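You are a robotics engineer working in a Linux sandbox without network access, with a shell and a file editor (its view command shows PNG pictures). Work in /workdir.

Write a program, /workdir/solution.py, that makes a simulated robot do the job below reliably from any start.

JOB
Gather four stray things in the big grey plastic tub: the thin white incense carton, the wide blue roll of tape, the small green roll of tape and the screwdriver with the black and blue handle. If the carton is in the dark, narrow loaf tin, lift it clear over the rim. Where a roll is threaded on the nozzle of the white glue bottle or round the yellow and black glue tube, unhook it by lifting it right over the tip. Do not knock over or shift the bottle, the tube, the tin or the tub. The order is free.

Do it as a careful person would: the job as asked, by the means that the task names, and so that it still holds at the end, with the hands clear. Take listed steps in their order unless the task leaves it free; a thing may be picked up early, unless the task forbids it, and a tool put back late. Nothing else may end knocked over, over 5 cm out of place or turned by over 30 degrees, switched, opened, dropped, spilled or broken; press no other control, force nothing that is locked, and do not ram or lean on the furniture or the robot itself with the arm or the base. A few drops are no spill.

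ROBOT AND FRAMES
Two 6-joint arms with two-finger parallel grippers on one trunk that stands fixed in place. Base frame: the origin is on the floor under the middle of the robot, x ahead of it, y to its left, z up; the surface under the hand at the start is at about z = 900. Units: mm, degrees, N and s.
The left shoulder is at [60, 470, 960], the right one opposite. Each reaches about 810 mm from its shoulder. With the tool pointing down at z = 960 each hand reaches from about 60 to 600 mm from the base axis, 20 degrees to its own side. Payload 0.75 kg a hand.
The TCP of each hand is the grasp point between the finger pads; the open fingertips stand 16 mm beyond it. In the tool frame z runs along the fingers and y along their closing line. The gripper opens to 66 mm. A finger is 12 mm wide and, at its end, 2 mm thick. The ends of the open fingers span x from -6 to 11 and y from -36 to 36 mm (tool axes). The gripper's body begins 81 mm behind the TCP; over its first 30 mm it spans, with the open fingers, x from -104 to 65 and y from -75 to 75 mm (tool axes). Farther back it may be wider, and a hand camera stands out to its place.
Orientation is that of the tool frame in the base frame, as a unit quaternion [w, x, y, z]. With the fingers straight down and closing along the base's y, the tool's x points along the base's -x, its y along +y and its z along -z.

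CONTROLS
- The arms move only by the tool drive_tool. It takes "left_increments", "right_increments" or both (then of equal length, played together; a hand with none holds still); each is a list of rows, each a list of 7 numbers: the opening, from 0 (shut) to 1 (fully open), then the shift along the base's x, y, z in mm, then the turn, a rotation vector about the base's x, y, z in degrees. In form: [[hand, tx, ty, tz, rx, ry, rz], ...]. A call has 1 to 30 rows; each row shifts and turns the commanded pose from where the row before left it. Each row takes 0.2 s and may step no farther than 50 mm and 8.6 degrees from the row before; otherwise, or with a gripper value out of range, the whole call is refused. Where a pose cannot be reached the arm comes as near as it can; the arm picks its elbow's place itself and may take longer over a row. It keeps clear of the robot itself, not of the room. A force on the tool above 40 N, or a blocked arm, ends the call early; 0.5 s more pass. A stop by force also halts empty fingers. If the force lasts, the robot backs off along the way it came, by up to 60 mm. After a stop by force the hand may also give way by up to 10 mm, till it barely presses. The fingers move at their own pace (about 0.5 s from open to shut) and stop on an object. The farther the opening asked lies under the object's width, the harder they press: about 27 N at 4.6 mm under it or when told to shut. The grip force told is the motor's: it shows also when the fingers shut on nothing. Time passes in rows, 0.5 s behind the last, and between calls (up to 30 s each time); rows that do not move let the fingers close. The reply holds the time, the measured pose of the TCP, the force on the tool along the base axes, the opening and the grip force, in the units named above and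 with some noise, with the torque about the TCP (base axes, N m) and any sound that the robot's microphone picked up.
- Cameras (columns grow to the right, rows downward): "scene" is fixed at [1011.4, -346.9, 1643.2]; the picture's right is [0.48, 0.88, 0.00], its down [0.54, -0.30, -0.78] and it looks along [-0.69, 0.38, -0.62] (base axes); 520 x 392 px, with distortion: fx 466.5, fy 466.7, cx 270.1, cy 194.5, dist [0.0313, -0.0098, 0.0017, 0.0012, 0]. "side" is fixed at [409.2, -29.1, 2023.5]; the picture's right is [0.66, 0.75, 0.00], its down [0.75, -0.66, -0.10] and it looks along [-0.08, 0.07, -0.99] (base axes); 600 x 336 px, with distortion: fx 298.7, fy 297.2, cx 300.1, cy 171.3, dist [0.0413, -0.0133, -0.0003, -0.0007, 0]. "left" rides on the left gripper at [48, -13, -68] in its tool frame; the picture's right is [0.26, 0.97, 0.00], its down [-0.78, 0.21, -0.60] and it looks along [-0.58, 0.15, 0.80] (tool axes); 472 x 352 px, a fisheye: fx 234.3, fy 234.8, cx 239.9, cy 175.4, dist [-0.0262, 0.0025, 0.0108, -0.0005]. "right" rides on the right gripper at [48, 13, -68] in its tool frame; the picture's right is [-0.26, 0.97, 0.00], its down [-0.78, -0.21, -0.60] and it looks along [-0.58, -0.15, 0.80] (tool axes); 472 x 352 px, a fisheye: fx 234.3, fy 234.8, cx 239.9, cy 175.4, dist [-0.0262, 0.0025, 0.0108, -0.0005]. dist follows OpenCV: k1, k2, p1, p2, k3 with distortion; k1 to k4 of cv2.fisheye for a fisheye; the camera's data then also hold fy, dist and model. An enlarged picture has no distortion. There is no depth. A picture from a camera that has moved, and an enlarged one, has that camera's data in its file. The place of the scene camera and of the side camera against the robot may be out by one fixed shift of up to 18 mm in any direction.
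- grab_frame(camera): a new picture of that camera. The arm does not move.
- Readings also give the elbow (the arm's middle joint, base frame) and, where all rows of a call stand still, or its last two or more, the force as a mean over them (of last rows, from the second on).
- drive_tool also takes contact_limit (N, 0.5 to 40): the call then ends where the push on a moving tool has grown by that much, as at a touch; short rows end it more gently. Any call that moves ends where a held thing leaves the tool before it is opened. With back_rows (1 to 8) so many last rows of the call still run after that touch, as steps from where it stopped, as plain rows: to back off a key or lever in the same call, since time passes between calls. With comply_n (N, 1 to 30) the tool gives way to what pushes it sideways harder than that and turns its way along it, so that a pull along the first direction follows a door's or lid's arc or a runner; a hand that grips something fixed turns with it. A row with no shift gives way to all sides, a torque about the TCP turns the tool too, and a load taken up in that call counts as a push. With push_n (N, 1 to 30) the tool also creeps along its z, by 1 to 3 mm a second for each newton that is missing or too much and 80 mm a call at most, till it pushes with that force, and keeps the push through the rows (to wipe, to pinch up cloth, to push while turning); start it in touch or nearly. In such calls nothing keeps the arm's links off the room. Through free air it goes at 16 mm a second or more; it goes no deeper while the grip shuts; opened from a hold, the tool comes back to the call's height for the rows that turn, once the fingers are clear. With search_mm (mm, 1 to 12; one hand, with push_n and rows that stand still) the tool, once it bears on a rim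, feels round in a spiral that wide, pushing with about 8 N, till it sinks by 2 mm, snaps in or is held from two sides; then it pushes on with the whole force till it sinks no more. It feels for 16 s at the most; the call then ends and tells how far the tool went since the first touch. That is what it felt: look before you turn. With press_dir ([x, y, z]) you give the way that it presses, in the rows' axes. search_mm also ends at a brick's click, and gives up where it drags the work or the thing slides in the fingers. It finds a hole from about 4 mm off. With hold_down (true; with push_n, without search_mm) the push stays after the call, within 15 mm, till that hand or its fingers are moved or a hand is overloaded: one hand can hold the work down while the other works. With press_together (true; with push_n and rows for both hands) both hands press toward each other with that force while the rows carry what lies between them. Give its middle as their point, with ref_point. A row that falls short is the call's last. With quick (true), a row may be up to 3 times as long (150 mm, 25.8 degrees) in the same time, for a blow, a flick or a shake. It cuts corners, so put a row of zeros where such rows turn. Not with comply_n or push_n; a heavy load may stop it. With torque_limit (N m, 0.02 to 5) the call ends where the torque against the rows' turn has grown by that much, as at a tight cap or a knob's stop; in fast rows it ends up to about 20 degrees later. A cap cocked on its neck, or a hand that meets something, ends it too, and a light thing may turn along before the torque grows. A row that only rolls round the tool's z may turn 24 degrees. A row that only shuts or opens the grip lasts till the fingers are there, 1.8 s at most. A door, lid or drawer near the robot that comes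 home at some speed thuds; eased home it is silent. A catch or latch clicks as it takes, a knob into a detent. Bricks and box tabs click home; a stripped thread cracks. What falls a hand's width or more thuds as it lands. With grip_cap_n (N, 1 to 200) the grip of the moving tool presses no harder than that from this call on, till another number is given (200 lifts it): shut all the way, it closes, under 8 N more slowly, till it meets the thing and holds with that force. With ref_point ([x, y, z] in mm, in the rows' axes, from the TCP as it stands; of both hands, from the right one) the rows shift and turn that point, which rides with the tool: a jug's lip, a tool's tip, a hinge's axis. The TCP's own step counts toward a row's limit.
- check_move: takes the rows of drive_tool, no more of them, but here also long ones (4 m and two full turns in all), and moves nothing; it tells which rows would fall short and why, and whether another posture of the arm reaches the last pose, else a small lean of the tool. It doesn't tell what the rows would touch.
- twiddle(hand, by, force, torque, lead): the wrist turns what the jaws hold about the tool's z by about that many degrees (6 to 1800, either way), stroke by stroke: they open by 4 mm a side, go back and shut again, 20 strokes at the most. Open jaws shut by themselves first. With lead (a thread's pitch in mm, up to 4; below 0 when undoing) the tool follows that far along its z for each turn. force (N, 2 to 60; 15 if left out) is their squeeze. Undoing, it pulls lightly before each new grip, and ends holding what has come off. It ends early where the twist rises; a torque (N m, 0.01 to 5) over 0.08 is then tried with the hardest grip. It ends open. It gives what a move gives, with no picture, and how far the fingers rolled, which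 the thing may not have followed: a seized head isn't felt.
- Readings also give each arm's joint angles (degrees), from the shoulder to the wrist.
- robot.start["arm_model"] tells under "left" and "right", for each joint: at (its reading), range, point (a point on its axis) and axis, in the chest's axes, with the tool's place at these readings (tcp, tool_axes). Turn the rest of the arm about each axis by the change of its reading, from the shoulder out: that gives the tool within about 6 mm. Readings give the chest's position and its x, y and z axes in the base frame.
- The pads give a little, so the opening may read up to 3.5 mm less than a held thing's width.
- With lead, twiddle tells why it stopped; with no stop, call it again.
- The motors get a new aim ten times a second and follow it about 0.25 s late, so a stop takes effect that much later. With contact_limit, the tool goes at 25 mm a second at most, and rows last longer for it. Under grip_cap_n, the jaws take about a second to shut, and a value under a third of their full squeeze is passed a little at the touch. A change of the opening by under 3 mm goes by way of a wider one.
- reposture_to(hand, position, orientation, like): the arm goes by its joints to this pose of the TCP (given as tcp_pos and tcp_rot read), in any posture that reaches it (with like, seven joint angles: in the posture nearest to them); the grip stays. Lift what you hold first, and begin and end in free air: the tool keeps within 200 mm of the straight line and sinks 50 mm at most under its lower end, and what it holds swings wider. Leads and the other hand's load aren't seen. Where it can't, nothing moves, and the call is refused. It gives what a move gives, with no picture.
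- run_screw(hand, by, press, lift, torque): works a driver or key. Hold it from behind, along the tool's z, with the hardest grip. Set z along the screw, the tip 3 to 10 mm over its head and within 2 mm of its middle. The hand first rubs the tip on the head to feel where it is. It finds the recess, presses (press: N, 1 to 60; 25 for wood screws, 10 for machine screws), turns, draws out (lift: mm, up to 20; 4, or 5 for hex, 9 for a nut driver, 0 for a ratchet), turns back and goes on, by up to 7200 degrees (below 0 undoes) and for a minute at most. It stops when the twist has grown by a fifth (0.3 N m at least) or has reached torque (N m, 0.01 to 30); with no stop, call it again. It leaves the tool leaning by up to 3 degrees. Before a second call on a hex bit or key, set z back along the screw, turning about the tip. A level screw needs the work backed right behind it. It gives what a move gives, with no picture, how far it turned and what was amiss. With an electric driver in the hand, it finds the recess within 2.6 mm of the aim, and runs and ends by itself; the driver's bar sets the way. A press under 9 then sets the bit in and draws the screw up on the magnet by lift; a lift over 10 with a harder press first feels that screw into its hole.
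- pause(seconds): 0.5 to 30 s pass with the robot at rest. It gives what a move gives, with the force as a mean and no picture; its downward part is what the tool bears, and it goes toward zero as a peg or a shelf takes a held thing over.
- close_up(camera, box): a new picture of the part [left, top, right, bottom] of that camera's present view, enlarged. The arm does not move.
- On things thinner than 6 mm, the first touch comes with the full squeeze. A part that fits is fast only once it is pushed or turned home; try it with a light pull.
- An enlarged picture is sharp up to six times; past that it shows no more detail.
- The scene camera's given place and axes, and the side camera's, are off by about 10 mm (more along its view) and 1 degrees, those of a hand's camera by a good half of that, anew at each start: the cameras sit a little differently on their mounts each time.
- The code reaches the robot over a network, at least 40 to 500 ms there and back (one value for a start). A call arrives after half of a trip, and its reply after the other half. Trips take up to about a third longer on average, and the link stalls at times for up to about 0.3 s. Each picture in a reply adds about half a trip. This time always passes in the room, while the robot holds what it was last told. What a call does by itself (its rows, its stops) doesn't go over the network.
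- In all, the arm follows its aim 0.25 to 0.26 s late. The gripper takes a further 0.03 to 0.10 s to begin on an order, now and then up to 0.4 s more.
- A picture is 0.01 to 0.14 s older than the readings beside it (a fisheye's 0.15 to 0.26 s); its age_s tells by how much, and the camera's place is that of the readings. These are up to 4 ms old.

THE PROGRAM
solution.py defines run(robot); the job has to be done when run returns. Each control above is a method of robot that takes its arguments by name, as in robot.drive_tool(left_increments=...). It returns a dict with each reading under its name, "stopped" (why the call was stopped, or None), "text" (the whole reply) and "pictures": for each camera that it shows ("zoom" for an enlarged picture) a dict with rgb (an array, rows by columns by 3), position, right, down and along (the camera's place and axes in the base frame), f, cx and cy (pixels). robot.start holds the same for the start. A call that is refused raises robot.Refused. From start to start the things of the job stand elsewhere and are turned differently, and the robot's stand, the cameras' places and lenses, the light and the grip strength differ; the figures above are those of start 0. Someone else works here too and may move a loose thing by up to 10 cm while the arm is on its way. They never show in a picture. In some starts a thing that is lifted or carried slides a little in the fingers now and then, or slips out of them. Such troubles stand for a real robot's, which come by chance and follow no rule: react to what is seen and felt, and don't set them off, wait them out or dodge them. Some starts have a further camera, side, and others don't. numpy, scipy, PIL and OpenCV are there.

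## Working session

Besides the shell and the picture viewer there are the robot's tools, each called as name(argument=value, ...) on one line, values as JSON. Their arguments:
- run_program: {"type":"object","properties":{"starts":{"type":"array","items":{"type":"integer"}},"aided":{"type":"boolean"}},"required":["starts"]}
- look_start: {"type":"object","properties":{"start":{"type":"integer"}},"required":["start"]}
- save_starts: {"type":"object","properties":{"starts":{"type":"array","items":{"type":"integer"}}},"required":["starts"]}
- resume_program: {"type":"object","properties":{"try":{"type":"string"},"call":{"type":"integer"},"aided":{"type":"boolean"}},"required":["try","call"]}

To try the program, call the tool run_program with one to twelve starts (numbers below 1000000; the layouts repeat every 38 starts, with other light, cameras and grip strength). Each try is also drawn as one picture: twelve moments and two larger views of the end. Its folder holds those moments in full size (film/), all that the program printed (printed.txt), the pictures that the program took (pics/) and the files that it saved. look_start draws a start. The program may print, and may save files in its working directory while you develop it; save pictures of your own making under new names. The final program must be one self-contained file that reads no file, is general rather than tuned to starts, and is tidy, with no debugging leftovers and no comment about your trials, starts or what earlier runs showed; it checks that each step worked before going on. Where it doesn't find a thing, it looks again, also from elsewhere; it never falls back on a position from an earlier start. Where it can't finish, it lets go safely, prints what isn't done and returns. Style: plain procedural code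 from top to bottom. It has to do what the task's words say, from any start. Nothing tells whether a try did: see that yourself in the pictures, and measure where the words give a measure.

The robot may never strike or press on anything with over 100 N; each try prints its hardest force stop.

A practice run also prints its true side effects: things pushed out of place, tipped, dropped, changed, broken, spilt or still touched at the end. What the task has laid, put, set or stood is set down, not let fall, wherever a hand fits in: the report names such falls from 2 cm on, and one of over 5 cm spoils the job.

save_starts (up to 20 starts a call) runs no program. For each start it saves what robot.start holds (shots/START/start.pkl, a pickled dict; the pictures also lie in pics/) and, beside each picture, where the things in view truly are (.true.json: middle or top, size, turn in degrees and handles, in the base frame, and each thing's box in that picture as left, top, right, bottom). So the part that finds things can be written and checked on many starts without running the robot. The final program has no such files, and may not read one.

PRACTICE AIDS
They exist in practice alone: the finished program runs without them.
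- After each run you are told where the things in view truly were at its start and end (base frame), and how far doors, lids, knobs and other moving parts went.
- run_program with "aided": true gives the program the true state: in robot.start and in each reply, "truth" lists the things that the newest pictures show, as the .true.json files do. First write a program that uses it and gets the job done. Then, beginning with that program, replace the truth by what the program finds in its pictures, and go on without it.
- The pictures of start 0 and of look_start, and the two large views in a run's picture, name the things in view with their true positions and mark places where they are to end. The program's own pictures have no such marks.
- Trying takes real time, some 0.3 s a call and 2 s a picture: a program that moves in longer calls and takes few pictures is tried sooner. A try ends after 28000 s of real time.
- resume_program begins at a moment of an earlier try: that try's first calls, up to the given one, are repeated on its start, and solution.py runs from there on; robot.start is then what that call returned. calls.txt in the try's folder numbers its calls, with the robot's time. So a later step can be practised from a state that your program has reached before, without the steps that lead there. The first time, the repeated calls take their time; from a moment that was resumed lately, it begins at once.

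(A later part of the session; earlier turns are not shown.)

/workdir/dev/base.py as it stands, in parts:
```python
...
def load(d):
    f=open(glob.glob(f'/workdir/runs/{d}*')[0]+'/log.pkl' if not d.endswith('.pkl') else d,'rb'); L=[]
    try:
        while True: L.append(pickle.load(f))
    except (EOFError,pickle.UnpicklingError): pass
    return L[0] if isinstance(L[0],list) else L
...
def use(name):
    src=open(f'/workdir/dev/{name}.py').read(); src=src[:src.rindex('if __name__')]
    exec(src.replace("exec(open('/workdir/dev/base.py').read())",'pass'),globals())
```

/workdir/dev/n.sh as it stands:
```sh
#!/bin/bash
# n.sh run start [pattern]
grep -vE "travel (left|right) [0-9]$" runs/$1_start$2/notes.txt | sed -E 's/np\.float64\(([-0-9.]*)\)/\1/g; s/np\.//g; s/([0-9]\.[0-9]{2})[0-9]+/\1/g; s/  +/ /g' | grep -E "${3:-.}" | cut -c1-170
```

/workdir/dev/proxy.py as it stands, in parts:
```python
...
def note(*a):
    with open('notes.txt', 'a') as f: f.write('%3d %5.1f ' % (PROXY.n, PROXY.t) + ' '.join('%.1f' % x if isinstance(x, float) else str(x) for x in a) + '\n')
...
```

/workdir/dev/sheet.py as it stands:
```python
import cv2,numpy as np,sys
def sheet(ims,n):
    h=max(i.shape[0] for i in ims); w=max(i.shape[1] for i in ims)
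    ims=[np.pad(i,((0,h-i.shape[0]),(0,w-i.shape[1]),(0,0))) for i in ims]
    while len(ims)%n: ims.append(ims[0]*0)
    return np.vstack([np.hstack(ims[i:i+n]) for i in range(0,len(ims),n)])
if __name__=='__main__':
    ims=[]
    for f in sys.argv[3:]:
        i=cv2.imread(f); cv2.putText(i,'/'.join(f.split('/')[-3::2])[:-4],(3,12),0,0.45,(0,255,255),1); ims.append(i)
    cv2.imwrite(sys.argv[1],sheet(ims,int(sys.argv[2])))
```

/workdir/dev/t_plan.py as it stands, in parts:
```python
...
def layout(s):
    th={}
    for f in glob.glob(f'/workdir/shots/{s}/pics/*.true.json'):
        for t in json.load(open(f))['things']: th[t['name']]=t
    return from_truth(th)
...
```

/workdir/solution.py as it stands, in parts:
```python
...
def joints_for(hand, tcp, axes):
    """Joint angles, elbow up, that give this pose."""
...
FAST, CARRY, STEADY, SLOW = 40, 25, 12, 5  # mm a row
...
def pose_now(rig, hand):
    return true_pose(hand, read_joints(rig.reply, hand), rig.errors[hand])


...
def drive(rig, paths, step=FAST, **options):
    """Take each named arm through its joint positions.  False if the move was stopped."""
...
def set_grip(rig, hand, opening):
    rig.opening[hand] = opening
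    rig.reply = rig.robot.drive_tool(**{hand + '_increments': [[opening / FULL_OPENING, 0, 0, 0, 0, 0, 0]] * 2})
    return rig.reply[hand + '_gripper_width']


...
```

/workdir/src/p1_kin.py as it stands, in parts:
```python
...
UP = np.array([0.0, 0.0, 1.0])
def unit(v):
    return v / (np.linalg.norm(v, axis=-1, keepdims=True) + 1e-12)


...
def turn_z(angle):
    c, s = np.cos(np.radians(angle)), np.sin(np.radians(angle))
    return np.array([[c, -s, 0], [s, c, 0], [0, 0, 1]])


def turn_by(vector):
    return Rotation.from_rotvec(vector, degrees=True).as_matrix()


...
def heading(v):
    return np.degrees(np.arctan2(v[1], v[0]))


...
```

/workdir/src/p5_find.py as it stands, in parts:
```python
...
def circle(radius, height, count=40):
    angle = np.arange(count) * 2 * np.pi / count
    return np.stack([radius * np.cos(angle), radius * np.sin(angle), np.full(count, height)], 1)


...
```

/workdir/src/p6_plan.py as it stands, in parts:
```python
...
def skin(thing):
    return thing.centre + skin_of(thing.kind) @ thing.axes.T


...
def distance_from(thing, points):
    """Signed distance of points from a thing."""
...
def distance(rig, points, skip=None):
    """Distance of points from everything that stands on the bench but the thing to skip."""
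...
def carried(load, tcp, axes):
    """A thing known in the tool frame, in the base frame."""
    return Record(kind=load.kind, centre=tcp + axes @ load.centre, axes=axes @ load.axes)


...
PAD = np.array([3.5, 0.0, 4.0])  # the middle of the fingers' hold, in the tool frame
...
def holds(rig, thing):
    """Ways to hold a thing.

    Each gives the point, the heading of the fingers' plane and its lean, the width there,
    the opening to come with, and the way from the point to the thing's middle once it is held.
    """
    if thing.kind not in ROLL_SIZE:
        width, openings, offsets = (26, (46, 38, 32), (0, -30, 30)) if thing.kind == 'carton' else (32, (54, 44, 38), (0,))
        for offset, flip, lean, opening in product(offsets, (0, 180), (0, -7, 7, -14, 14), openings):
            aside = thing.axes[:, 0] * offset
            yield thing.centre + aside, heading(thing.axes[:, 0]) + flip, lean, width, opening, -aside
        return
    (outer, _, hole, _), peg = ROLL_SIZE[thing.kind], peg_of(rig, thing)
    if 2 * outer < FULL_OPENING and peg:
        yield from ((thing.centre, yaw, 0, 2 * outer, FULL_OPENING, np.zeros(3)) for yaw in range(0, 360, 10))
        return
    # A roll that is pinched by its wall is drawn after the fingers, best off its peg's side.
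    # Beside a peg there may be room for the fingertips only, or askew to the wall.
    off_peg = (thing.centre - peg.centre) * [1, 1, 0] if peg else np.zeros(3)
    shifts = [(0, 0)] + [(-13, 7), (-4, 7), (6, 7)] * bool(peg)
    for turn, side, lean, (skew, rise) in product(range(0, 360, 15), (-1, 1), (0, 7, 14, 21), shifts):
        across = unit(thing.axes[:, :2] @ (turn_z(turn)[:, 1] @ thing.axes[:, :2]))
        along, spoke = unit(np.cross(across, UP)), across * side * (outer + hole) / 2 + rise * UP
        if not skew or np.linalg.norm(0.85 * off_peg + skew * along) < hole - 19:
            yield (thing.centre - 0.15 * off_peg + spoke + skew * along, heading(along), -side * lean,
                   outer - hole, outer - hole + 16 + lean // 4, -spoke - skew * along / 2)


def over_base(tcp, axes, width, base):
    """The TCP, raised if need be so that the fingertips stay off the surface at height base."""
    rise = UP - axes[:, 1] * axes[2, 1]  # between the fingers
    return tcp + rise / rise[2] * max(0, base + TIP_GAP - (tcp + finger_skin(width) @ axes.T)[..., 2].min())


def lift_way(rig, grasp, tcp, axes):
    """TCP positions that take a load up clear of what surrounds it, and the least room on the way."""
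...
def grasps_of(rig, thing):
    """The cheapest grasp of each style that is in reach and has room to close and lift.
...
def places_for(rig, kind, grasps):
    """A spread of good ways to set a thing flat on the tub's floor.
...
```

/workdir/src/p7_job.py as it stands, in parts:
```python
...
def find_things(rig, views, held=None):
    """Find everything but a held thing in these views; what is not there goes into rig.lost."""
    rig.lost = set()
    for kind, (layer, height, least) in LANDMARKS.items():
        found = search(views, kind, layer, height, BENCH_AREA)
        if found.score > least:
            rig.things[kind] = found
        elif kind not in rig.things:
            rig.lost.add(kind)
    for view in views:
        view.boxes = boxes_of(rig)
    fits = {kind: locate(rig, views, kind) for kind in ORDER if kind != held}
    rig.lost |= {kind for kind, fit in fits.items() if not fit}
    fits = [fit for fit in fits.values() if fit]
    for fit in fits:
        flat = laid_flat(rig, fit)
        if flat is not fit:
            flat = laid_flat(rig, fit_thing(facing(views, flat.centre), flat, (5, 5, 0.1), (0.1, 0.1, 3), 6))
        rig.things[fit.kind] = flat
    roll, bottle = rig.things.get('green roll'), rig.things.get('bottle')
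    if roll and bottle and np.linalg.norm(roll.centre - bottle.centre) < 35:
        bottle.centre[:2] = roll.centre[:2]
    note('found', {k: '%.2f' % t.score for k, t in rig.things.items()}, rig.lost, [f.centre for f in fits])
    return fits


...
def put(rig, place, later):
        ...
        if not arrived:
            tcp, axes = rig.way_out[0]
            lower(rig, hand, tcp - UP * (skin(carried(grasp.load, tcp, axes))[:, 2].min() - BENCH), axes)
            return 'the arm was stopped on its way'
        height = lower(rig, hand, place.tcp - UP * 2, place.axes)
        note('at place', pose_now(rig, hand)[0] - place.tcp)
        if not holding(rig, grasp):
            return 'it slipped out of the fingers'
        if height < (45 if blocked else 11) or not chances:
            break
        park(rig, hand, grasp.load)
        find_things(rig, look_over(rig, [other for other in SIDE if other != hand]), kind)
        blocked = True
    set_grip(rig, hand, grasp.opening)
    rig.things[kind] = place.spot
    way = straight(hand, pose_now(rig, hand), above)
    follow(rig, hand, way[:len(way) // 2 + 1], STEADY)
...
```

```bash
cd /workdir && for d in runs/01[1236]_start*; do r=${d#runs/}; echo -n "$r: "; dev/n.sh ${r%_start*} ${r#*_start} "in hand green|plan green|STOPPED.*held" | sed -E 's/^ *[0-9]+ +[0-9.]+ //; s/in hand green roll//; s/plan green roll//; s/score//; s/STOPPED stopped in/SLIP/' | cut -c1-48 | head -4 | tr '\n' '|'; echo; done
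```

```text
011_start11:  ('right', 30, 0, 0.0, 0.0, 0.0, False) [526. -9| [-1.6 0.1 -1.4] [ 0.1 0.1 -0.1]  0.62 59.0| [-0.9 0.3 -1.1] [ 0.2 -0.2 -0.1]  0.98 59.0| [-1.4 0.5 -1. ] [ 0.4 -0.4 -0.2]  0.96 59.0|
011_start14: 
011_start15: 
011_start16:  ('right', 25, 0, 0.0, 0.0, 0.0, False) [423.3 -| [-1. 0.3 -0.1] [0.4 3.4 0. ]  0.68 60.8| [-1. 0.3 -0.2] [ 0.4 3.6 -0.2]  0.98 60.8| [-0.6 1. 0. ] [0.4 3.9 0. ]  0.98 60.8|
011_start19: 
011_start20:  ('right', 30, 0, 0.0, 0.0, 0.0, False) [500.5 1| [-0.1 -0.1 0.2] [ 0.2 -0.6 0.1]  0.63 59.0| [-0.1 0.3 0.2] [ 0.1 -0.6 -0. ]  0.98 59.0| [-0.2 -0.1 0.5] [ 0.4 -0.7 -0. ]  0.96 59.0|
011_start21:  ('right', 20, 0, 0.0, 0.0, 0.0, False) [418. -0| [-0.5 0.7 -1.3] [-0.4 -0.6 0. ]  0.70 59.3| [-0.4 0.5 -1.6] [-0.1 -0.3 -0.1]  0.96 59.3| [-0.8 1. -2. ] [-0.4 -0.2 -0.1]  0.96 59.3|
011_start25: 
011_start3:  ('right', 25, 0, 0.0, 0.0, 0.0, False) [459.3 9| [-2.6 0.8 -1.1] [ 0.3 -0.9 -0.1]  0.65 60.7| [-2.3 0.7 -1.3] [ 0.2 -1.1 -0.1]  0.92 60.7| [-2.3 1.2 -1.7] [ 0.1 -0.4 -0.1]  0.98 60.7|
011_start5:  ('right', 10, 0, 0.0, 0.0, 0.0, False) [355. -4| [-1.3 0.5 0.3] [-0.3 -0.6 -0.1]  0.73 60.8| [-1.4 0.5 -0.2] [-0.3 -0.5 -0.1]  0.93 60.8| [-1.6 -0.4 -0.8] [-0.2 -1.2 -0.1]  0.96 60.8|
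011_start8: 
011_start9: 
012_start11:  ('right', 35, 0, 0.0, 0.0, False) [544. -9.5 91| [-0.1 -0.2 -1.2] [ 0.1 -0.2 -0.1]  0.63 59.0| [-0. -0.3 -2. ] [ 0.2 -0.1 -0.1]  0.96 59.0| [-1.1 -0.1 -2. ] [-0.1 -0.5 -0.1]  0.98 59.0|
012_start14:  ('right', 30, 0, 0.0, 0.0, False) [505. 17.5 91| [ 1.9 0.8 -0.5] [ 0.5 0.4 -0.2]  0.65 60.1| [2.3 1.1 0.1] [ 1.1 0.1 -0.2]  0.98 60.1| [ 1.9 1.2 -0.3] [0.4 0.2 0.2]  0.98 60.1|
012_start20:  ('right', 35, 0, 0.0, 0.0, False) [502. 13. 913| [-0.5 0.3 -2.3] [ 0.4 -0.2 -0.1]  0.63 59.0| [ 0.4 0.5 -2.2] [ 0.2 0.2 -0.1]  0.98 59.0| [ 0.3 0.2 -1.8] [ 0.6 -0.3 -0.1]  0.98 59.0|
012_start25:  ('right', 35, 0, 0.0, 0.0, False) [518.5 46. 91| [-0.7 1. -0.3] [ 0.3 -0.4 0.1]  0.63 59.7|SLIP row 16 (right hand): the held thing left th| ('right', 30, 0, 0.0, 0.0, False) [509.5 46. 91|
012_start8:  ('right', 45, 0, 0.0, 0.0, False) [323.5 50.5 9| [-2.9 0.8 1.4] [ 0.6 -0.8 -0.1]  0.62 59.4| [-2.7 0.8 1.3] [ 0.5 -0.5 -0.2]  0.76 59.4| [-1.2 0.3 0.3] [ 0.6 -3. -0.1]  0.78 59.0|
012_start9:  ('right', 35, 0, 0.0, 0.0, False) [506.5 41.5 9| [-0.8 0.5 -0.4] [-0.1 0.2 -0.3]  0.63 59.2| [-0.7 -0. -0.3] [0.1 0.3 0.2]  0.98 59.2| [-0.6 0.3 -0.4] [-0. -0.1 0.2]  0.96 59.2|
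013_start15:  ('right', 45, 0, 0.0, 0.0, False) [368.5 47.5 9| [-3. 0. 1.8] [-0.1 1.2 0.1]  0.61 60.5| [-3.4 -0.3 1.1] [-0.1 0.7 -0. ]  0.84 60.5| [-1. 0.4 2.9] [-0. 0.4 0. ]  0.81 59.8|
013_start19:  ('right', 25, 0, 0.0, 0.0, False) [496.7 -4.3 9| [-0.1 0.5 2.4] [-2.3 1. -0.1]  0.65 59.7| [0.8 0.4 2.1] [-0.5 -0.3 -0.2]  0.95 59.1| [0.7 0.4 2.2] [-1.2 0.1 -0.2]  0.98 59.1|
013_start23:  ('right', 45, 0, 0.0, 0.0, False) [449.5 -8. 91| [ 1. -0.8 0.9] [-0.7 -0.5 -0.2]  0.68 59.6| [ 0.3 -0.3 0.3] [ 0.1 -0.5 -0.1]  0.97 59.6| [ 0.6 0.3 -0.4] [ 0.6 -0.8 -0.2]  0.97 59.6|
013_start24:  ('right', 40, 0, 0.0, 0.0, False) [505. 13. 913| [0.6 1.1 0.4] [ 0.1 -0.3 -0.1]  0.64 59.2| [-0.1 0.6 0. ] [ 0.2 -0.3 -0. ]  0.98 59.2| [0.5 0.7 0.5] [-0.1 -3.6 -0.2]  0.96 59.0|
013_start26:  ('right', 10, 0, 0.0, 0.0, False) [419.2 -13.9 | [0.7 0.7 0.9] [ 0.1 0.2 -0.2]  0.70 59.6| [0.6 0.5 0.7] [ 0.2 0.4 -0.1]  0.93 59.6| [0.3 0.6 0.8] [-0.7 0.1 -0. ]  0.97 59.6|
013_start27:  ('right', 35, 0, 0.0, 0.0, False) [556. 41.5 91| [ 0.1 0. -0. ] [-0.1 -0. -0.2]  0.63 60.8| [-0.3 -0.1 0.1] [ 0.3 -0.9 -0.3]  0.98 60.8| [ 0.4 -0.2 0.4] [-0.2 -0.3 -0.1]  0.89 60.8|
013_start29:  ('right', 35, 0, 0.0, 0.0, False) [548.5 11.5 9| [-1.8 0.9 1.3] [-0. -0.5 -0.2]  0.63 60.8| [-1.6 1.2 1. ] [ 0.2 -0.5 0. ]  0.98 60.8| [-1.1 1.7 0.7] [-0.3 -0.7 -0.3]  0.98 59.7|
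013_start30:  ('right', 40, 0, 0.0, 0.0, False) [449.2 -13.5 | [-0.3 0.7 -2.2] [ 0.5 0.4 -0. ]  0.66 59.7| [-0.1 0.1 -2. ] [ 0.8 0.2 -0.1]  0.96 59.7| [ 0.4 0.5 -2.1] [ 0.6 0.3 -0.1]  0.96 59.7|
016_start31:  ('right', 15, 0, 0.0, 0.0, False) [370. -60.5 9| [ 0.5 0. -0.4] [-0.6 -0. -0.1]  0.73 60.9| [ 0.5 0.2 -0.1] [-0.2 0.1 -0. ]  0.95 60.9| [-0.2 0. -0.9] [-0.6 -0.4 -0.2]  0.98 60.9|
016_start32:  ('right', 45, 0, 0.0, 0.0, False) [505. 80.5 91| [ 4. 0.2 -3.5] [-0.3 1. 0. ]  0.62 58.9| [ 3.4 0.2 -3.8] [-0.4 0.3 0. ]  0.78 58.9| [ 2.8 -0.1 -3.3] [-0.1 0.5 0. ]  0.90 58.9|
016_start33:  ('right', 10, 0, 0.0, 0.0, False) [376. -23. 91| [-1. 0.4 -0.2] [-0.7 -0.1 -0.2]  0.74 60.7| [-1.1 0.7 -0.7] [-0.5 0.2 -0.2]  0.94 60.7| [-0.7 0.1 -0.6] [-0.2 -0.4 -0.1]  0.98 60.7|
016_start35: SLIP row 12 (right hand): the held thing left th| ('right', 40, 0, 0.0, 0.0, False) [320.5 38.5 9| [ 1.3 0.8 -2.8] [-0.3 -0.6 0.1]  0.67 59.2| [ 1.4 0.3 -2.5] [ 0.6 -0.9 -0.1]  0.96 59.2|
016_start36:  ('right', 30, 0, 0.0, 0.0, False) [437.2 -11.7 | [ 3.6 0.2 -0.1] [ 0.5 -0.1 -0.2]  0.66 60.1|SLIP row 17 (right hand): the held thing left th| ('right', 35, 0, 0.0, 0.0, False) [446.2 -11.8 |
016_start38:  ('right', 30, 0, 0.0, 0.0, False) [442. -20. 91| [ 1.9 -0.1 -2.2] [-0.7 0.5 -0. ]  0.65 58.9| [ 1.6 0.3 -2.2] [-0.4 0.3 0.2]  0.98 58.9| [ 1.8 0.6 -2.2] [-0.4 0.4 0.2]  0.98 58.9|
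016_start39:  ('right', 35, 0, 0.0, 0.0, False) [316. 49. 913| [ 1. -0.1 -0.9] [-0.5 -0.8 -0.1]  0.67 60.5| [ 0.9 0.3 -0.8] [-0.1 -0.1 0. ]  0.96 60.5| [ 1. 0.3 -1.1] [-0.3 -0. 0.1]  0.87 60.5|
016_start40:  ('right', 40, 0, 0.0, 0.0, False) [451. 88. 913| [ 0.4 -0.1 -2.6] [-0.3 -1. -0. ]  0.68 60.5| [ 1. 0.5 -2.2] [-0.2 -0.9 -0.1]  0.96 60.5| [ 0.8 -0.2 -1.9] [ 0. -0.9 0. ]  0.96 60.5|grep: runs/011_start14/notes.txt: No such file or directory
grep: runs/011_start15/notes.txt: No such file or directory
grep: runs/011_start19/notes.txt: No such file or directory
grep: runs/011_start25/notes.txt: No such file or directory
grep: runs/011_start8/notes.txt: No such file or directory
grep: runs/011_start9/notes.txt: No such file or directory
```

```bash
cd /workdir && cat dev/t_ring.py dev/base.py; for d in runs/01[1236]_start*; do r=${d#runs/}; [ -f $d/notes.txt ] || continue; echo -n "$r: "; dev/n.sh ${r%_start*} ${r#*_start} "in hand blue|plan blue" | grep -v replan | sed -E 's/^ *[0-9]+ +[0-9.]+ //; s/in hand blue roll//; s/plan blue roll//; s/score//; s/False.*//' | cut -c1-48 | tail -4 | tr '\n' '|'; echo; done
```

```text
exec(open('/workdir/dev/base.py').read()); use('t_plan')
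OFF=[(-11,4),(3,12),(-18,-6),(12,15),(-14,16),(0,21),(-21,0),(20,0),(10,13),(0,-20)]
if __name__=='__main__':
  src=open('src/p6_plan.py').read()
  if os.environ.get('A'): exec(src.replace('(-13, -4, 6)',os.environ['A']))
  for s in map(int,sys.argv[1:]):
    out=[]; t0=time.time()
    for o in OFF:
        rig=Record(things=layout(s),tried=Counter(),failures=Counter()); b=rig.things['blue roll']; b.centre[:2]=rig.things['tube'].centre[:2]+o
        if distance(rig,skin(b),'blue roll').min()<-1: out.append('     (clash)     '); continue
        G=grasps_of(rig,b)
        if not G: out.append('     --none--    '); continue
        g=min(G,key=lambda g:g.cost); P=places_for(rig,'blue roll',G)
        if P: g=min(P,key=lambda p:p.cost).grasp
        out.append('%4.0f t%2d%+3d %2.0f/%2.0f%s'%(heading(-g.axes[:,0]),g.tilt,g.style[2],g.room,lift_way(rig,g,g.tcp,g.axes)[1],' ' if P else '!'))
    print('%2d'%s,'|'.join(out),'%.0fs'%(time.time()-t0),flush=True)
import sys,pickle,time,glob,os
sys.path.insert(0,'/workdir/dev')
from sheet import sheet
SRC=sorted(glob.glob('/workdir/src/p*.py'))
for f in SRC: exec(compile(open(f).read(),f,'exec'))
np.set_printoptions(precision=2, suppress=True, linewidth=200)
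def load(d):
    f=open(glob.glob(f'/workdir/runs/{d}*')[0]+'/log.pkl' if not d.endswith('.pkl') else d,'rb'); L=[]
    try:
        while True: L.append(pickle.load(f))
    except (EOFError,pickle.UnpicklingError): pass
    return L[0] if isinstance(L[0],list) else L
def log_views(L):
    V=[]; last=L[0][2]
    for n,(name,kw,r) in enumerate(L):
        if isinstance(r,str): continue
        if 'left_tcp_pos' in r: last=r
        if name in('grab_frame','close_up') and kw['camera'] in SIDE:
            v=make_view(list(r['pictures'].values())[0],kw['camera'],last); v.call=n; v.truth=r.get('truth'); V.append(v)
    return V
def log_rig(L,n=32):
    V=log_views(L); rig=new_rig(Record(start=L[0][2]))
    for h in SIDE:
        rig.free[h]=free_pixels([v for v in V[:n] if v.hand==h])
    rig.white={h:white_level([v for v in V[:n] if v.hand==h],rig.free[h]) for h in SIDE}
    for v in V: v.free=rig.free[v.hand]; v.white=rig.white[v.hand]; place_view(v,np.zeros(13))
    for v in V[:n]: add_view(rig,v)
    rig.all=V
    return rig
def truths(L):
    T={}
    for _,_,r in L:
        if not isinstance(r,str):
            for t in r.get('truth') or []: T.setdefault(t['name'],t)
    return T
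def cached(only=None):
    for f in sorted(glob.glob('/workdir/cache/*.pkl'),key=lambda f:int(os.path.basename(f)[:-4])):
        n=int(os.path.basename(f)[:-4])
        if only is None or n in only:
            rig=pickle.load(open(f,'rb')); rig.white={h:white_level([v for v in rig.views if v.hand==h],rig.free[h]) for h in SIDE}
            rig.errors={h:np.append(e,0)[:13] for h,e in rig.errors.items()}; rig.things={}
            for v in rig.all: v.boxes=[]; v.layers={}; v.white=rig.white[v.hand]
            yield n,rig

def use(name):
    src=open(f'/workdir/dev/{name}.py').read(); src=src[:src.rindex('if __name__')]
    exec(src.replace("exec(open('/workdir/dev/base.py').read())",'pass'),globals())
011_start11:  ('right', 40, 7, -0.0, 1.0, 0.0, | [ 0.1 2.5 -2.5] [-1.8 0.1 0.7]  0.61 18.0| [-2.3 2.8 -6.1] [-3.9 -2.8 1.2]  0.84 17.0| [ 1.1 -0.2 0.3] [-1.9 2.7 0.5]  0.78 17.0|
011_start16:  ('right', 40, 7, 0.0, 1.0, 0.0, | [-0.2 4.2 0.4] [-1.8 -0.9 0.4]  0.93 19.4| [-1.5 3.5 1.2] [-2.2 -1.3 0.5]  0.71 19.2| [-0.7 3.2 0.5] [-2.2 -1.3 0.7]  0.72 19.2|
011_start20:  ('right', 40, -7, -0.0, -2.0, 0.0, | [ 0.8 -0.8 0.1] [-0.3 -0.5 -0.2]  0.94 19.6| [ 0.1 -0.6 0.4] [ 0.4 -0.1 -0.2]  0.94 19.4| [ 0.2 -0.8 -0.3] [ 0.6 -0.3 -0.2]  0.94 19.4|
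011_start21:  ('right', 40, 7, -0.0, 1.0, 0.0, | [ 0.8 2.6 -3.2] [-1.1 0.7 0.8]  0.83 18.2| [-1.2 3.4 -4.3] [-3.7 0.3 1.8]  0.78 17.4| [-0.7 -0.6 0.3] [ 0.2 -0.9 0.1]  0.63 17.4|
011_start3:  ('right', 40, 7, -0.0, 1.0, 0.0, | [-0.8 3. 1.7] [-2.3 -1.2 0.6]  0.89 17.7| [-1.6 3. 1.2] [-2.2 -1.4 0.8]  0.89 17.5| [-1.1 2. 0.2] [-2.5 -0.7 0.5]  0.62 17.5|
011_start5:  ('right', 35, 7, 0.0, 1.0, 0.0, | [-1.3 3.9 -1.8] [-1.7 -0.6 0.5]  0.63 19.4| [-1.7 3.8 -1.4] [-1.6 -1. 0.3]  0.63 19.4| [-0.9 3.4 -2.2] [-2. -0.4 0.5]  0.63 19.4|
012_start11:  ('right', 40, 7, -0.0, 1.0, | [ 2.5 -0.6 -2.9] [ 0.5 0.6 -0.6]  0.81 18.0| [-0.4 0.4 -3.9] [-3.3 -1.6 -0.1]  0.76 17.0| [ 0.4 -0.7 -4.2] [-3.7 -0.3 0.2]  0.76 17.0|
012_start14:  ('right', 35, 7, -0.0, 2.0, | [ 1. 0.4 -2.4] [ 1.6 -0.6 -0.1]  0.91 19.0| [ 1. 0.7 -2.7] [ 0.5 -0.5 -0.1]  0.94 18.7| [ 0.7 0.9 -2.4] [ 0.2 -0.8 0.1]  0.91 18.7|
012_start20:  ('right', 40, -14, -0.0, -2.0, | [4.4 1.4 2.6] [-8.4 -1.2 0.9]  0.97 19.8| [0.7 0.7 0.8] [-1.5 -1.9 -0.2]  0.96 18.0| [1.4 0.9 0.7] [-1.1 -2. -0.1]  0.96 18.0|
012_start25:  ('right', 35, 0, -0.0, 2.0, | [-1. -0.7 -1.1] [-0.8 -0.6 0.2]  0.81 17.4| [-0.9 -0.7 -0.7] [-1.4 -0.3 0.3]  0.74 17.4| [-1. -1.1 -1.1] [-1.8 -0.3 0. ]  0.92 17.4|
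012_start8:  ('right', 40, 7, -0.0, 1.0, | [ 2. -0.4 -0.6] [ 1.6 0.4 -0.3]  0.85 17.6| [-0.5 -0.3 -0.7] [-3.1 -1.3 -0.1]  0.86 16.8| [-0.9 -0.4 -1.5] [-4. -4.6 -0.1]  0.44 16.1|
012_start9:  ('right', 35, -21, 0.0, -2.0, | [7.1 0.3 1.6] [-7.6 0.5 0.3]  0.88 20.3| [-4.4 -0.8 -3.8] [10.7 0.6 -0.5]  0.94 18.4| [ 0.1 1.3 -0.6] [ 0. -0.2 -0. ]  0.94 18.2|
013_start15:  ('right', 40, -14, -0.0, -2.0, | [3.5 0.4 2.8] [-7.5 -1.5 -0.2]  0.91 19.1| [0.4 0.4 1.3] [-0.3 -2. -0. ]  0.88 17.5| [0.6 0.9 1.7] [-0.6 -1.9 -0.3]  0.97 17.5|
013_start19:  ('right', 40, -14, 0.0, -2.0, | [4.8 1.7 0.5] [-6.1 -0.8 0.2]  0.87 18.4| [ 0.1 1. -1.3] [ 3.3 -2.1 -0.2]  0.92 16.5| [-1.9 -0.2 -1.7] [ 5.2 -6.2 -0. ]  0.91 15.9|
013_start23:  ('right', 35, 7, -0.0, 1.0, | [ 2.3 -0.7 -0.4] [ 0.5 -0.4 -0.4]  0.94 17.2| [ 0.6 0.1 -1.4] [-2.3 -1.2 0. ]  0.94 16.4| [ 0.3 0.5 -2.3] [-2.4 -1.7 0. ]  0.94 16.4|
013_start24:  ('right', 40, -14, -0.0, -2.0, | [3.6 1.1 2.8] [-7.5 -1.5 0.2]  0.87 19.0| [1.9 0.9 1.4] [-2.4 -1.6 -0.1]  0.80 18.0| [1.4 1.2 1.5] [-1.5 -1.9 0.2]  0.94 17.8|
013_start26:  ('right', 40, 7, -0.0, 1.0, | [ 1.3 -0.4 -2.4] [ 0.9 0.3 -0. ]  0.79 18.2| [-0.3 -0.9 -2. ] [-0.3 -1.1 0.1]  0.80 17.6| [-0.4 -0.4 -1.5] [-1.4 -4.1 -0.3]  0.76 16.7|
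013_start27:  ('right', 40, 0, -0.0, 1.0, | [ 2.2 -0.7 -1.4] [-0.2 -0.1 -0.1]  0.81 16.9| [ 1.7 -0.9 -1.6] [ 0.2 0.6 -0.2]  0.82 16.9| [ 1.9 -0.8 -1.3] [-0. 0.7 -0.2]  0.81 16.9|
013_start29:  ('right', 35, -21, -0.0, -2.0, | [ 1.1 -0.3 2.9] [-5.2 -2.5 -0.2]  0.96 17.8| [-0.8 -0.2 1.4] [-0.7 -3.8 -0.3]  0.97 16.7| [-0.2 0.2 0.9] [-0.9 -3.3 -0.2]  0.95 16.7|
013_start30:  ('right', 40, 7, -0.0, 1.0, | [ 0.7 0.1 -0.7] [ 0. -0.8 0.1]  0.88 19.2| [-0.1 -0.1 -1.2] [-1.1 -0.5 -0. ]  0.89 19.2| [-0.5 0.3 -2. ] [-1.9 -0.3 0.1]  0.77 18.9|
016_start31:  ('right', 40, 7, -0.0, 1.0, | [-0.1 -1. -5.8] [-5.2 1. 0.2]  0.85 17.2| [ 0.4 -0.1 6. ] [ -6.7 -13.6 0.3]  0.88 15.3| [ 0.6 -0.1 -0.5] [-1.1 0.2 0. ]  0.94 15.3|
016_start32:  ('right', 40, -14, -0.0, -2.0, | [ 2.1 1.2 -0.3] [-4. -1.6 0.5]  0.97 19.1| [-0.7 1.2 -1.8] [ 2. -2.1 -0.1]  0.97 17.8| [-2.2 1.2 -0.2] [ 3.9 -6.8 -0.2]  0.97 17.1|
016_start33:  [3.3 2. 2.3] [-6.4 -2. 0. ]  0.94 18.9| [-2. 1. -0.6] [ 4.3 -3.8 -0.2]  0.88 16.7| [-3.8 0.7 0.2] [ 6.3 -8.8 -0.5]  0.90 16.1| [ 0.6 0. -0.3] [ 0.2 0.3 -0. ]  0.92 16.1|
016_start35:  ('right', 0, 21, 0.0, 1.0, | [-0.6 0.8 -5.9] [-6.7 -2.2 -0.3]  0.67 15.4| [-0.9 0.7 0.7] [-6.4 -2.4 -0.3]  0.93 15.4| [-0.3 0.5 4.5] [-6.1 -2. -0.3]  0.91 15.4|
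016_start36:  ('right', 40, 7, -0.0, 1.0, | [-0.1 -0.6 -0.7] [-2.4 -0.2 -0.1]  0.87 18.6| [-0.5 -0.6 -1.1] [-2.6 0.4 0. ]  0.88 18.6| [-0.3 -1.1 -2.3] [-3. 0.3 -0. ]  0.88 18.6|
016_start38:  ('right', 40, 7, -0.0, 1.0, | [-0. -0.7 -1. ] [ 0.7 -1.3 -0.3]  0.83 19.1| [ 0.2 -0.4 -1.1] [ 0.1 -0.8 -0.1]  0.83 19.1| [-0.2 -0.3 -1.8] [-0.6 -0.3 -0.2]  0.83 19.1|
016_start39:  ('right', 40, 7, -0.0, 1.0, | [ 0.1 -0.9 -3.4] [-4. 0.2 0.2]  0.74 17.4| [-1.3 -0.5 -4.5] [-7. -0.7 0.1]  0.71 16.9| [-1.8 -0.9 -4.8] [-6.5 -0.9 0.5]  0.58 16.9|
016_start40:  ('right', 40, 7, -0.0, 1.0, | [-0. -0.7 -1.9] [-0.4 -0.3 -0.3]  0.94 20.0| [-0. -0.4 -2.6] [-0.1 -0.1 -0.2]  0.94 19.8| [-0.1 0.3 -1.7] [-0.4 0.1 -0.1]  0.94 19.8|
```

```bash
cd /workdir && cat > dev/t_ring.py <<'E'
exec(open('/workdir/dev/base.py').read()); use('t_plan')
OFF=[(10,-17),(-11,4),(3,12),(-18,-6),(12,15),(-14,16),(0,21),(-21,0),(20,0),(10,13)]
if __name__=='__main__':
  for s in map(int,sys.argv[1:]):
    out=[]; t0=time.time()
    for o in OFF:
        rig=Record(things=layout(s),tried=Counter(),failures=Counter()); b=rig.things['blue roll']; b.centre[:2]=rig.things['tube'].centre[:2]+o
        if distance(rig,skin(b),'blue roll').min()<-1: out.append('      (clash)       '); continue
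        G=grasps_of(rig,b)
        if not G: out.append('      --none--      '); continue
        g=min(G,key=lambda g:g.cost); P=places_for(rig,'blue roll',G)
        if P: g=min(P,key=lambda p:p.cost).grasp
        h=carried(g.load,g.tcp,g.axes); p=g.tcp+g.axes@PAD; lean=g.style[2]; al=unit(np.cross(g.axes[:,1],UP)); al*=np.sign(al@-g.axes[:,0])
        R=turn_by(al*np.clip(lean,-7,7)); full=Record(kind=h.kind,centre=p+R@(h.centre-p),axes=R@h.axes)
        dense=np.vstack([circle(38,z,90) for z in(-12.5,0,12.5)])@full.axes.T+full.centre
        out.append('%4.0f t%2d%+3d %2.0f/%2.0f %2.0f%s'%(heading(-g.axes[:,0]),g.tilt,lean,g.room,lift_way(rig,g,g.tcp,g.axes)[1],distance_from(rig.things['tube'],dense).min(),' ' if P else '!'))
    print('%2d'%s,'|'.join(out),'%.0fs'%(time.time()-t0),flush=True)
E
export OMP_NUM_THREADS=1 OPENBLAS_NUM_THREADS=1; head -20 dev/t_plan.py; (python dev/t_ring.py 35 3 8 > /tmp/a.txt &  python dev/t_ring.py 14 20 31 > /tmp/b.txt; wait); cat /tmp/a.txt /tmp/b.txt
```

```text
exec(open('/workdir/dev/base.py').read())
import json
NAME={'tub':'scrap tub','tin':'loaf tin','carton':'incense box','bottle':'glue bottle','green roll':'insulating tape','tube':'contact glue tube','blue roll':'masking tape','screwdriver':'bit screwdriver'}
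def from_truth(T):
    out={}
    for k,n in NAME.items():
        t=T[n]; c=np.array(t['centre'],float); y=t['yaw']
        y = y if k=='tin' else y-90 if k=='screwdriver' else y+90
        if k=='screwdriver': c=c-turn_z(y)[:,0]*40; c[2]=915.5
        out[k]=Record(kind=k,centre=c,axes=turn_z(y))
    return out
def layout(s):
    th={}
    for f in glob.glob(f'/workdir/shots/{s}/pics/*.true.json'):
        for t in json.load(open(f))['things']: th[t['name']]=t
    return from_truth(th)
if __name__=='__main__':
  tiles=[]
  for s in [int(a) for a in sys.argv[2:]] or range(38):
    rig=Record(things=layout(s),tried=Counter(),failures=Counter()); out=[]; pools=[]; t0=time.time(); T=[]
35   39 t40 +7 11/12  4 |  51 t40 -7 11/18 11 |  59 t35-21 10/16  4 |  50 t35 -7 14/18  6 | 105 t 0+21  6/11 -2 |  51 t40 -7 12/18  3 |  74 t35-21  8/16 -2 |  45 t35 +0 12/17  5 |  39 t40 +7  4/13  6 | 105 t 0+21  4/12  0  95s
 3   39 t40 +7 11/12  4 |  51 t40 -7 11/18 11 |  59 t35-21 10/16  4 |  50 t35 -7 14/18  6 |  59 t35-21  8/16  8 |  51 t40 -7 12/18  3 |  74 t35-21  8/16 -2 |  45 t35 +0 12/17  5 |  60 t40 +0  4/12  6 |  59 t35-21  4/16  4  93s
 8   54 t40 +7 12/15  4 |  51 t40 -7 11/18 11 |  59 t35-21 10/16  4 |  50 t35 -7 14/18  6 |  59 t35-21  8/16  8 |  51 t40 -7 12/18  3 |  74 t35-21  8/16 -2 |  45 t35 +0 12/17  5 |  60 t40 +0  4/12  6 |  59 t35-21  4/16  4  94s
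14   69 t40 +7 14/16  4 |  55 t35-14 13/18  8 |  59 t35-21 10/16  4 |  50 t35 -7 14/18  6 |  58 t40+21  7/18  7 |  45 t40 +0 12/18  4 |  74 t35-21  8/16 -2 |  45 t35 +0 12/17  5 |  83 t45 +7 10/18  4 |  58 t40+21  8/18 10  98s
20   39 t40 +7 11/12  4 |  55 t35-14 13/18  8 |  59 t35-21 10/16  4 |  50 t35 -7 14/18  6 |  59 t35-21  8/16  8 |  45 t40 +0 12/18  4 |  74 t35-21  8/16 -2 |  45 t35 +0 12/17  5 |  28 t40+21 11/15  2 |  59 t35-21  4/16  4  93s
31   39 t40 +7 11/12  4 |  51 t40 -7 11/18 11 |  59 t35-21 10/16  4 |  50 t35 -7 14/18  6 |  59 t35-21  8/16  8 |  51 t40 -7 12/18  3 |  74 t35-21  8/16 -2 |  45 t35 +0 12/17  5 |  60 t40 +0  4/12  6 |  59 t35-21  4/16  4  94s
```

```bash
cd /workdir && python - <<'E'
import re
f='src/p6_plan.py'; s=open(f).read()
old=s[s.index("    # A roll that is pinched by its wall"):s.index("def over_base")]
new='''    # A roll that is pinched by its wall is drawn after the fingers, best off its peg's side, and
    # farther where they lean and tip it.  Beside a peg there may be room for the fingertips only.
    off_peg = (thing.centre - peg.centre) * [1, 1, 0] if peg else np.zeros(3)
    shifts = [(0, 0)] + [(-13, 7), (-4, 7), (6, 7)] * bool(peg)
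    for turn, side, lean, (skew, rise) in product(range(0, 360, 15), (-1, 1), (0, 7, 14, 21), shifts):
        across = unit(thing.axes[:, :2] @ (turn_z(turn)[:, 1] @ thing.axes[:, :2]))
        along, spoke = unit(np.cross(across, UP)), across * side * (outer + hole) / 2 + rise * UP
        draw = int(max(0, side * across @ off_peg + lean / 2 - 16) / 2)
        point = thing.centre - 0.15 * off_peg - side * draw * across + spoke + skew * along
        if not skew or np.linalg.norm(0.85 * off_peg + skew * along) < hole - 19:
            yield (point, heading(along), -side * lean, outer - hole,
                   outer - hole + 16 + lean // 4 + 2 * draw, -spoke - skew * along / 2)


'''
s=s.replace(old,new); open(f,'w').write(s)
f='src/p7_job.py'; s=open(f).read()
s=s.replace("""        if found.score > least:
            rig.things[kind] = found""","""        if found.score > max(least, 0.75 * rig.things[kind].score if kind in rig.things else 0):
            rig.things[kind] = found""")
s=s.replace("if height < (45 if blocked else 11) or not chances:","if height < (45 if blocked else 19) or not chances:")
open(f,'w').write(s)
E
export OMP_NUM_THREADS=1 OPENBLAS_NUM_THREADS=1; (python dev/t_ring.py 35 3 8 > /tmp/a.txt &  python dev/t_ring.py 14 20 31 > /tmp/b.txt; wait); cat /tmp/a.txt /tmp/b.txt
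```

```text
35  146 t40-14 11/14  4 |  51 t40 -7 11/18 11 |  59 t35-21 10/16  4 |  50 t35 -7 14/18  6 |  59 t35-21  8/16  8 | -68 t30+14 11/18  3 |  56 t40-14 13/18  6 |  45 t35 +0 12/17  5 |  34 t40+14  7/15  8 |  59 t35-21  4/16  4  98s
 3   54 t40 +7  9/15  6 |  51 t40 -7 11/18 11 |  59 t35-21 10/16  4 |  50 t35 -7 14/18  6 |  59 t35-21  8/16  8 | -68 t30+14 11/18  3 |  56 t40-14 13/18  6 |  45 t35 +0 12/17  5 |  55 t35 +7  6/15  8 |  59 t35-21  4/16  4  96s
 8   54 t40 +7  9/15  6 |  51 t40 -7 11/18 11 |  59 t35-21 10/16  4 |  50 t35 -7 14/18  6 |  59 t35-21  8/16  8 | -68 t30+14 11/18  3 |  56 t40-14 13/18  6 |  45 t35 +0 12/17  5 |  55 t35 +7  6/15  8 |  59 t35-21  4/16  4  110s
14   69 t40 +7 14/16  4 |  55 t35-14 13/18  8 |  59 t35-21 10/16  4 |  50 t35 -7 14/18  6 |  55 t45+21  8/18  8 | -68 t30+14 11/18  3 |  56 t40-14 13/18  6 |  45 t35 +0 12/17  5 |  83 t45 +7 10/18  7 |  58 t40+21  8/18 10  100s
20  146 t40-14 11/14  4 |  55 t35-14 13/18  8 |  59 t35-21 10/16  4 |  50 t35 -7 14/18  6 |  59 t35-21  8/16  8 | -68 t30+14 11/18  3 |  56 t40-14 13/18  6 |  45 t35 +0 12/17  5 |  34 t40+14  9/15  8 |  59 t35-21  4/16  4  95s
31   54 t40 +7  9/15  6 |  51 t40 -7 11/18 11 |  59 t35-21 10/16  4 |  50 t35 -7 14/18  6 |  59 t35-21  8/16  8 | -68 t30+14 11/18  3 |  56 t40-14 13/18  6 |  45 t35 +0 12/17  5 |  55 t35 +7  6/15  8 |  59 t35-21  4/16  4  110s
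```

```bash
cd /workdir && sed -i 's|side \* across @ off_peg + lean / 2 - 16) / 2)|side * across @ off_peg + lean - 26) / 2)|' src/p6_plan.py && export OMP_NUM_THREADS=1 OPENBLAS_NUM_THREADS=1; (python dev/t_ring.py 35 3 > /tmp/a.txt &  python dev/t_ring.py 14 20 > /tmp/b.txt; wait); cat /tmp/a.txt /tmp/b.txt
```

```text
35   39 t40 +7 11/12  4 |  51 t40 -7 11/18 11 |  59 t35-21 10/16  4 |  50 t35 -7 14/18  6 |  59 t35-21  8/16  8 |  51 t40 -7 12/18  4 |  56 t40-14  8/18  3 |  45 t35 +0 12/17  5 |  39 t40 +7  4/13  6 |  59 t35-21  4/16  4  102s
 3   39 t40 +7 11/12  4 |  51 t40 -7 11/18 11 |  59 t35-21 10/16  4 |  50 t35 -7 14/18  6 |  59 t35-21  8/16  8 |  51 t40 -7 12/18  4 |  56 t40-14  8/18  3 |  45 t35 +0 12/17  5 |  60 t40 +0  4/12  6 |  59 t35-21  4/16  4  102s
14   69 t40 +7 14/16  4 |  55 t35-14 13/18  8 |  59 t35-21 10/16  4 |  50 t35 -7 14/18  6 |  55 t45+21  8/18  8 |  45 t40 +0 12/18  4 |  56 t40-14  8/18  3 |  45 t35 +0 12/17  5 |  83 t45 +7 10/18  4 |  58 t40+21  8/18 10  109s
20   39 t40 +7 11/12  4 |  55 t35-14 13/18  8 |  59 t35-21 10/16  4 |  50 t35 -7 14/18  6 |  59 t35-21  8/16  8 |  45 t40 +0 12/18  4 |  56 t40-14  8/18  3 |  45 t35 +0 12/17  5 |  28 t40+21 10/15  6 |  59 t35-21  4/16  4  103s
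```

```bash
cd /workdir && cat > dev/fault.py <<'E'
import random
_drive = drive
FAULT = Record(done=set(), rng=None)
_pick, _travel = pick, travel
def travel(rig, hand, tcp, axes, load=None):
    """Practice only: let each thing go once, somewhere on its way to the tub."""
    if load and load.kind not in FAULT.done:
        FAULT.done.add(load.kind)
        FAULT.rng = FAULT.rng or random.Random(int(rig.errors['left'][0] * 1e6))
        start, goal = joints_for(hand, *pose_now(rig, hand)), joints_for(hand, tcp, axes)
        share = FAULT.rng.uniform(0.0, 0.6)
        path = np.linspace(start, start + share * (goal - start), 6)[1:] + [0, -2, 0, 0, 0, 0]
        drive(rig, {hand: path}, CARRY)
        width = rig.reply[hand + '_gripper_width']
        set_grip(rig, hand, min(66, width + 8))
        set_grip(rig, hand, 0)
        note('FAULT', load.kind, share * 100, pose_now(rig, hand)[0], rig.reply[hand + '_gripper_width'])
        return False
    return _travel(rig, hand, tcp, axes, load)
E
cat src/p*.py dev/proxy.py dev/fault.py > solution.py; cp solution.py dev/sol_017.py; python -c "import ast;ast.parse(open('solution.py').read())"
```

```text
(no output)
```

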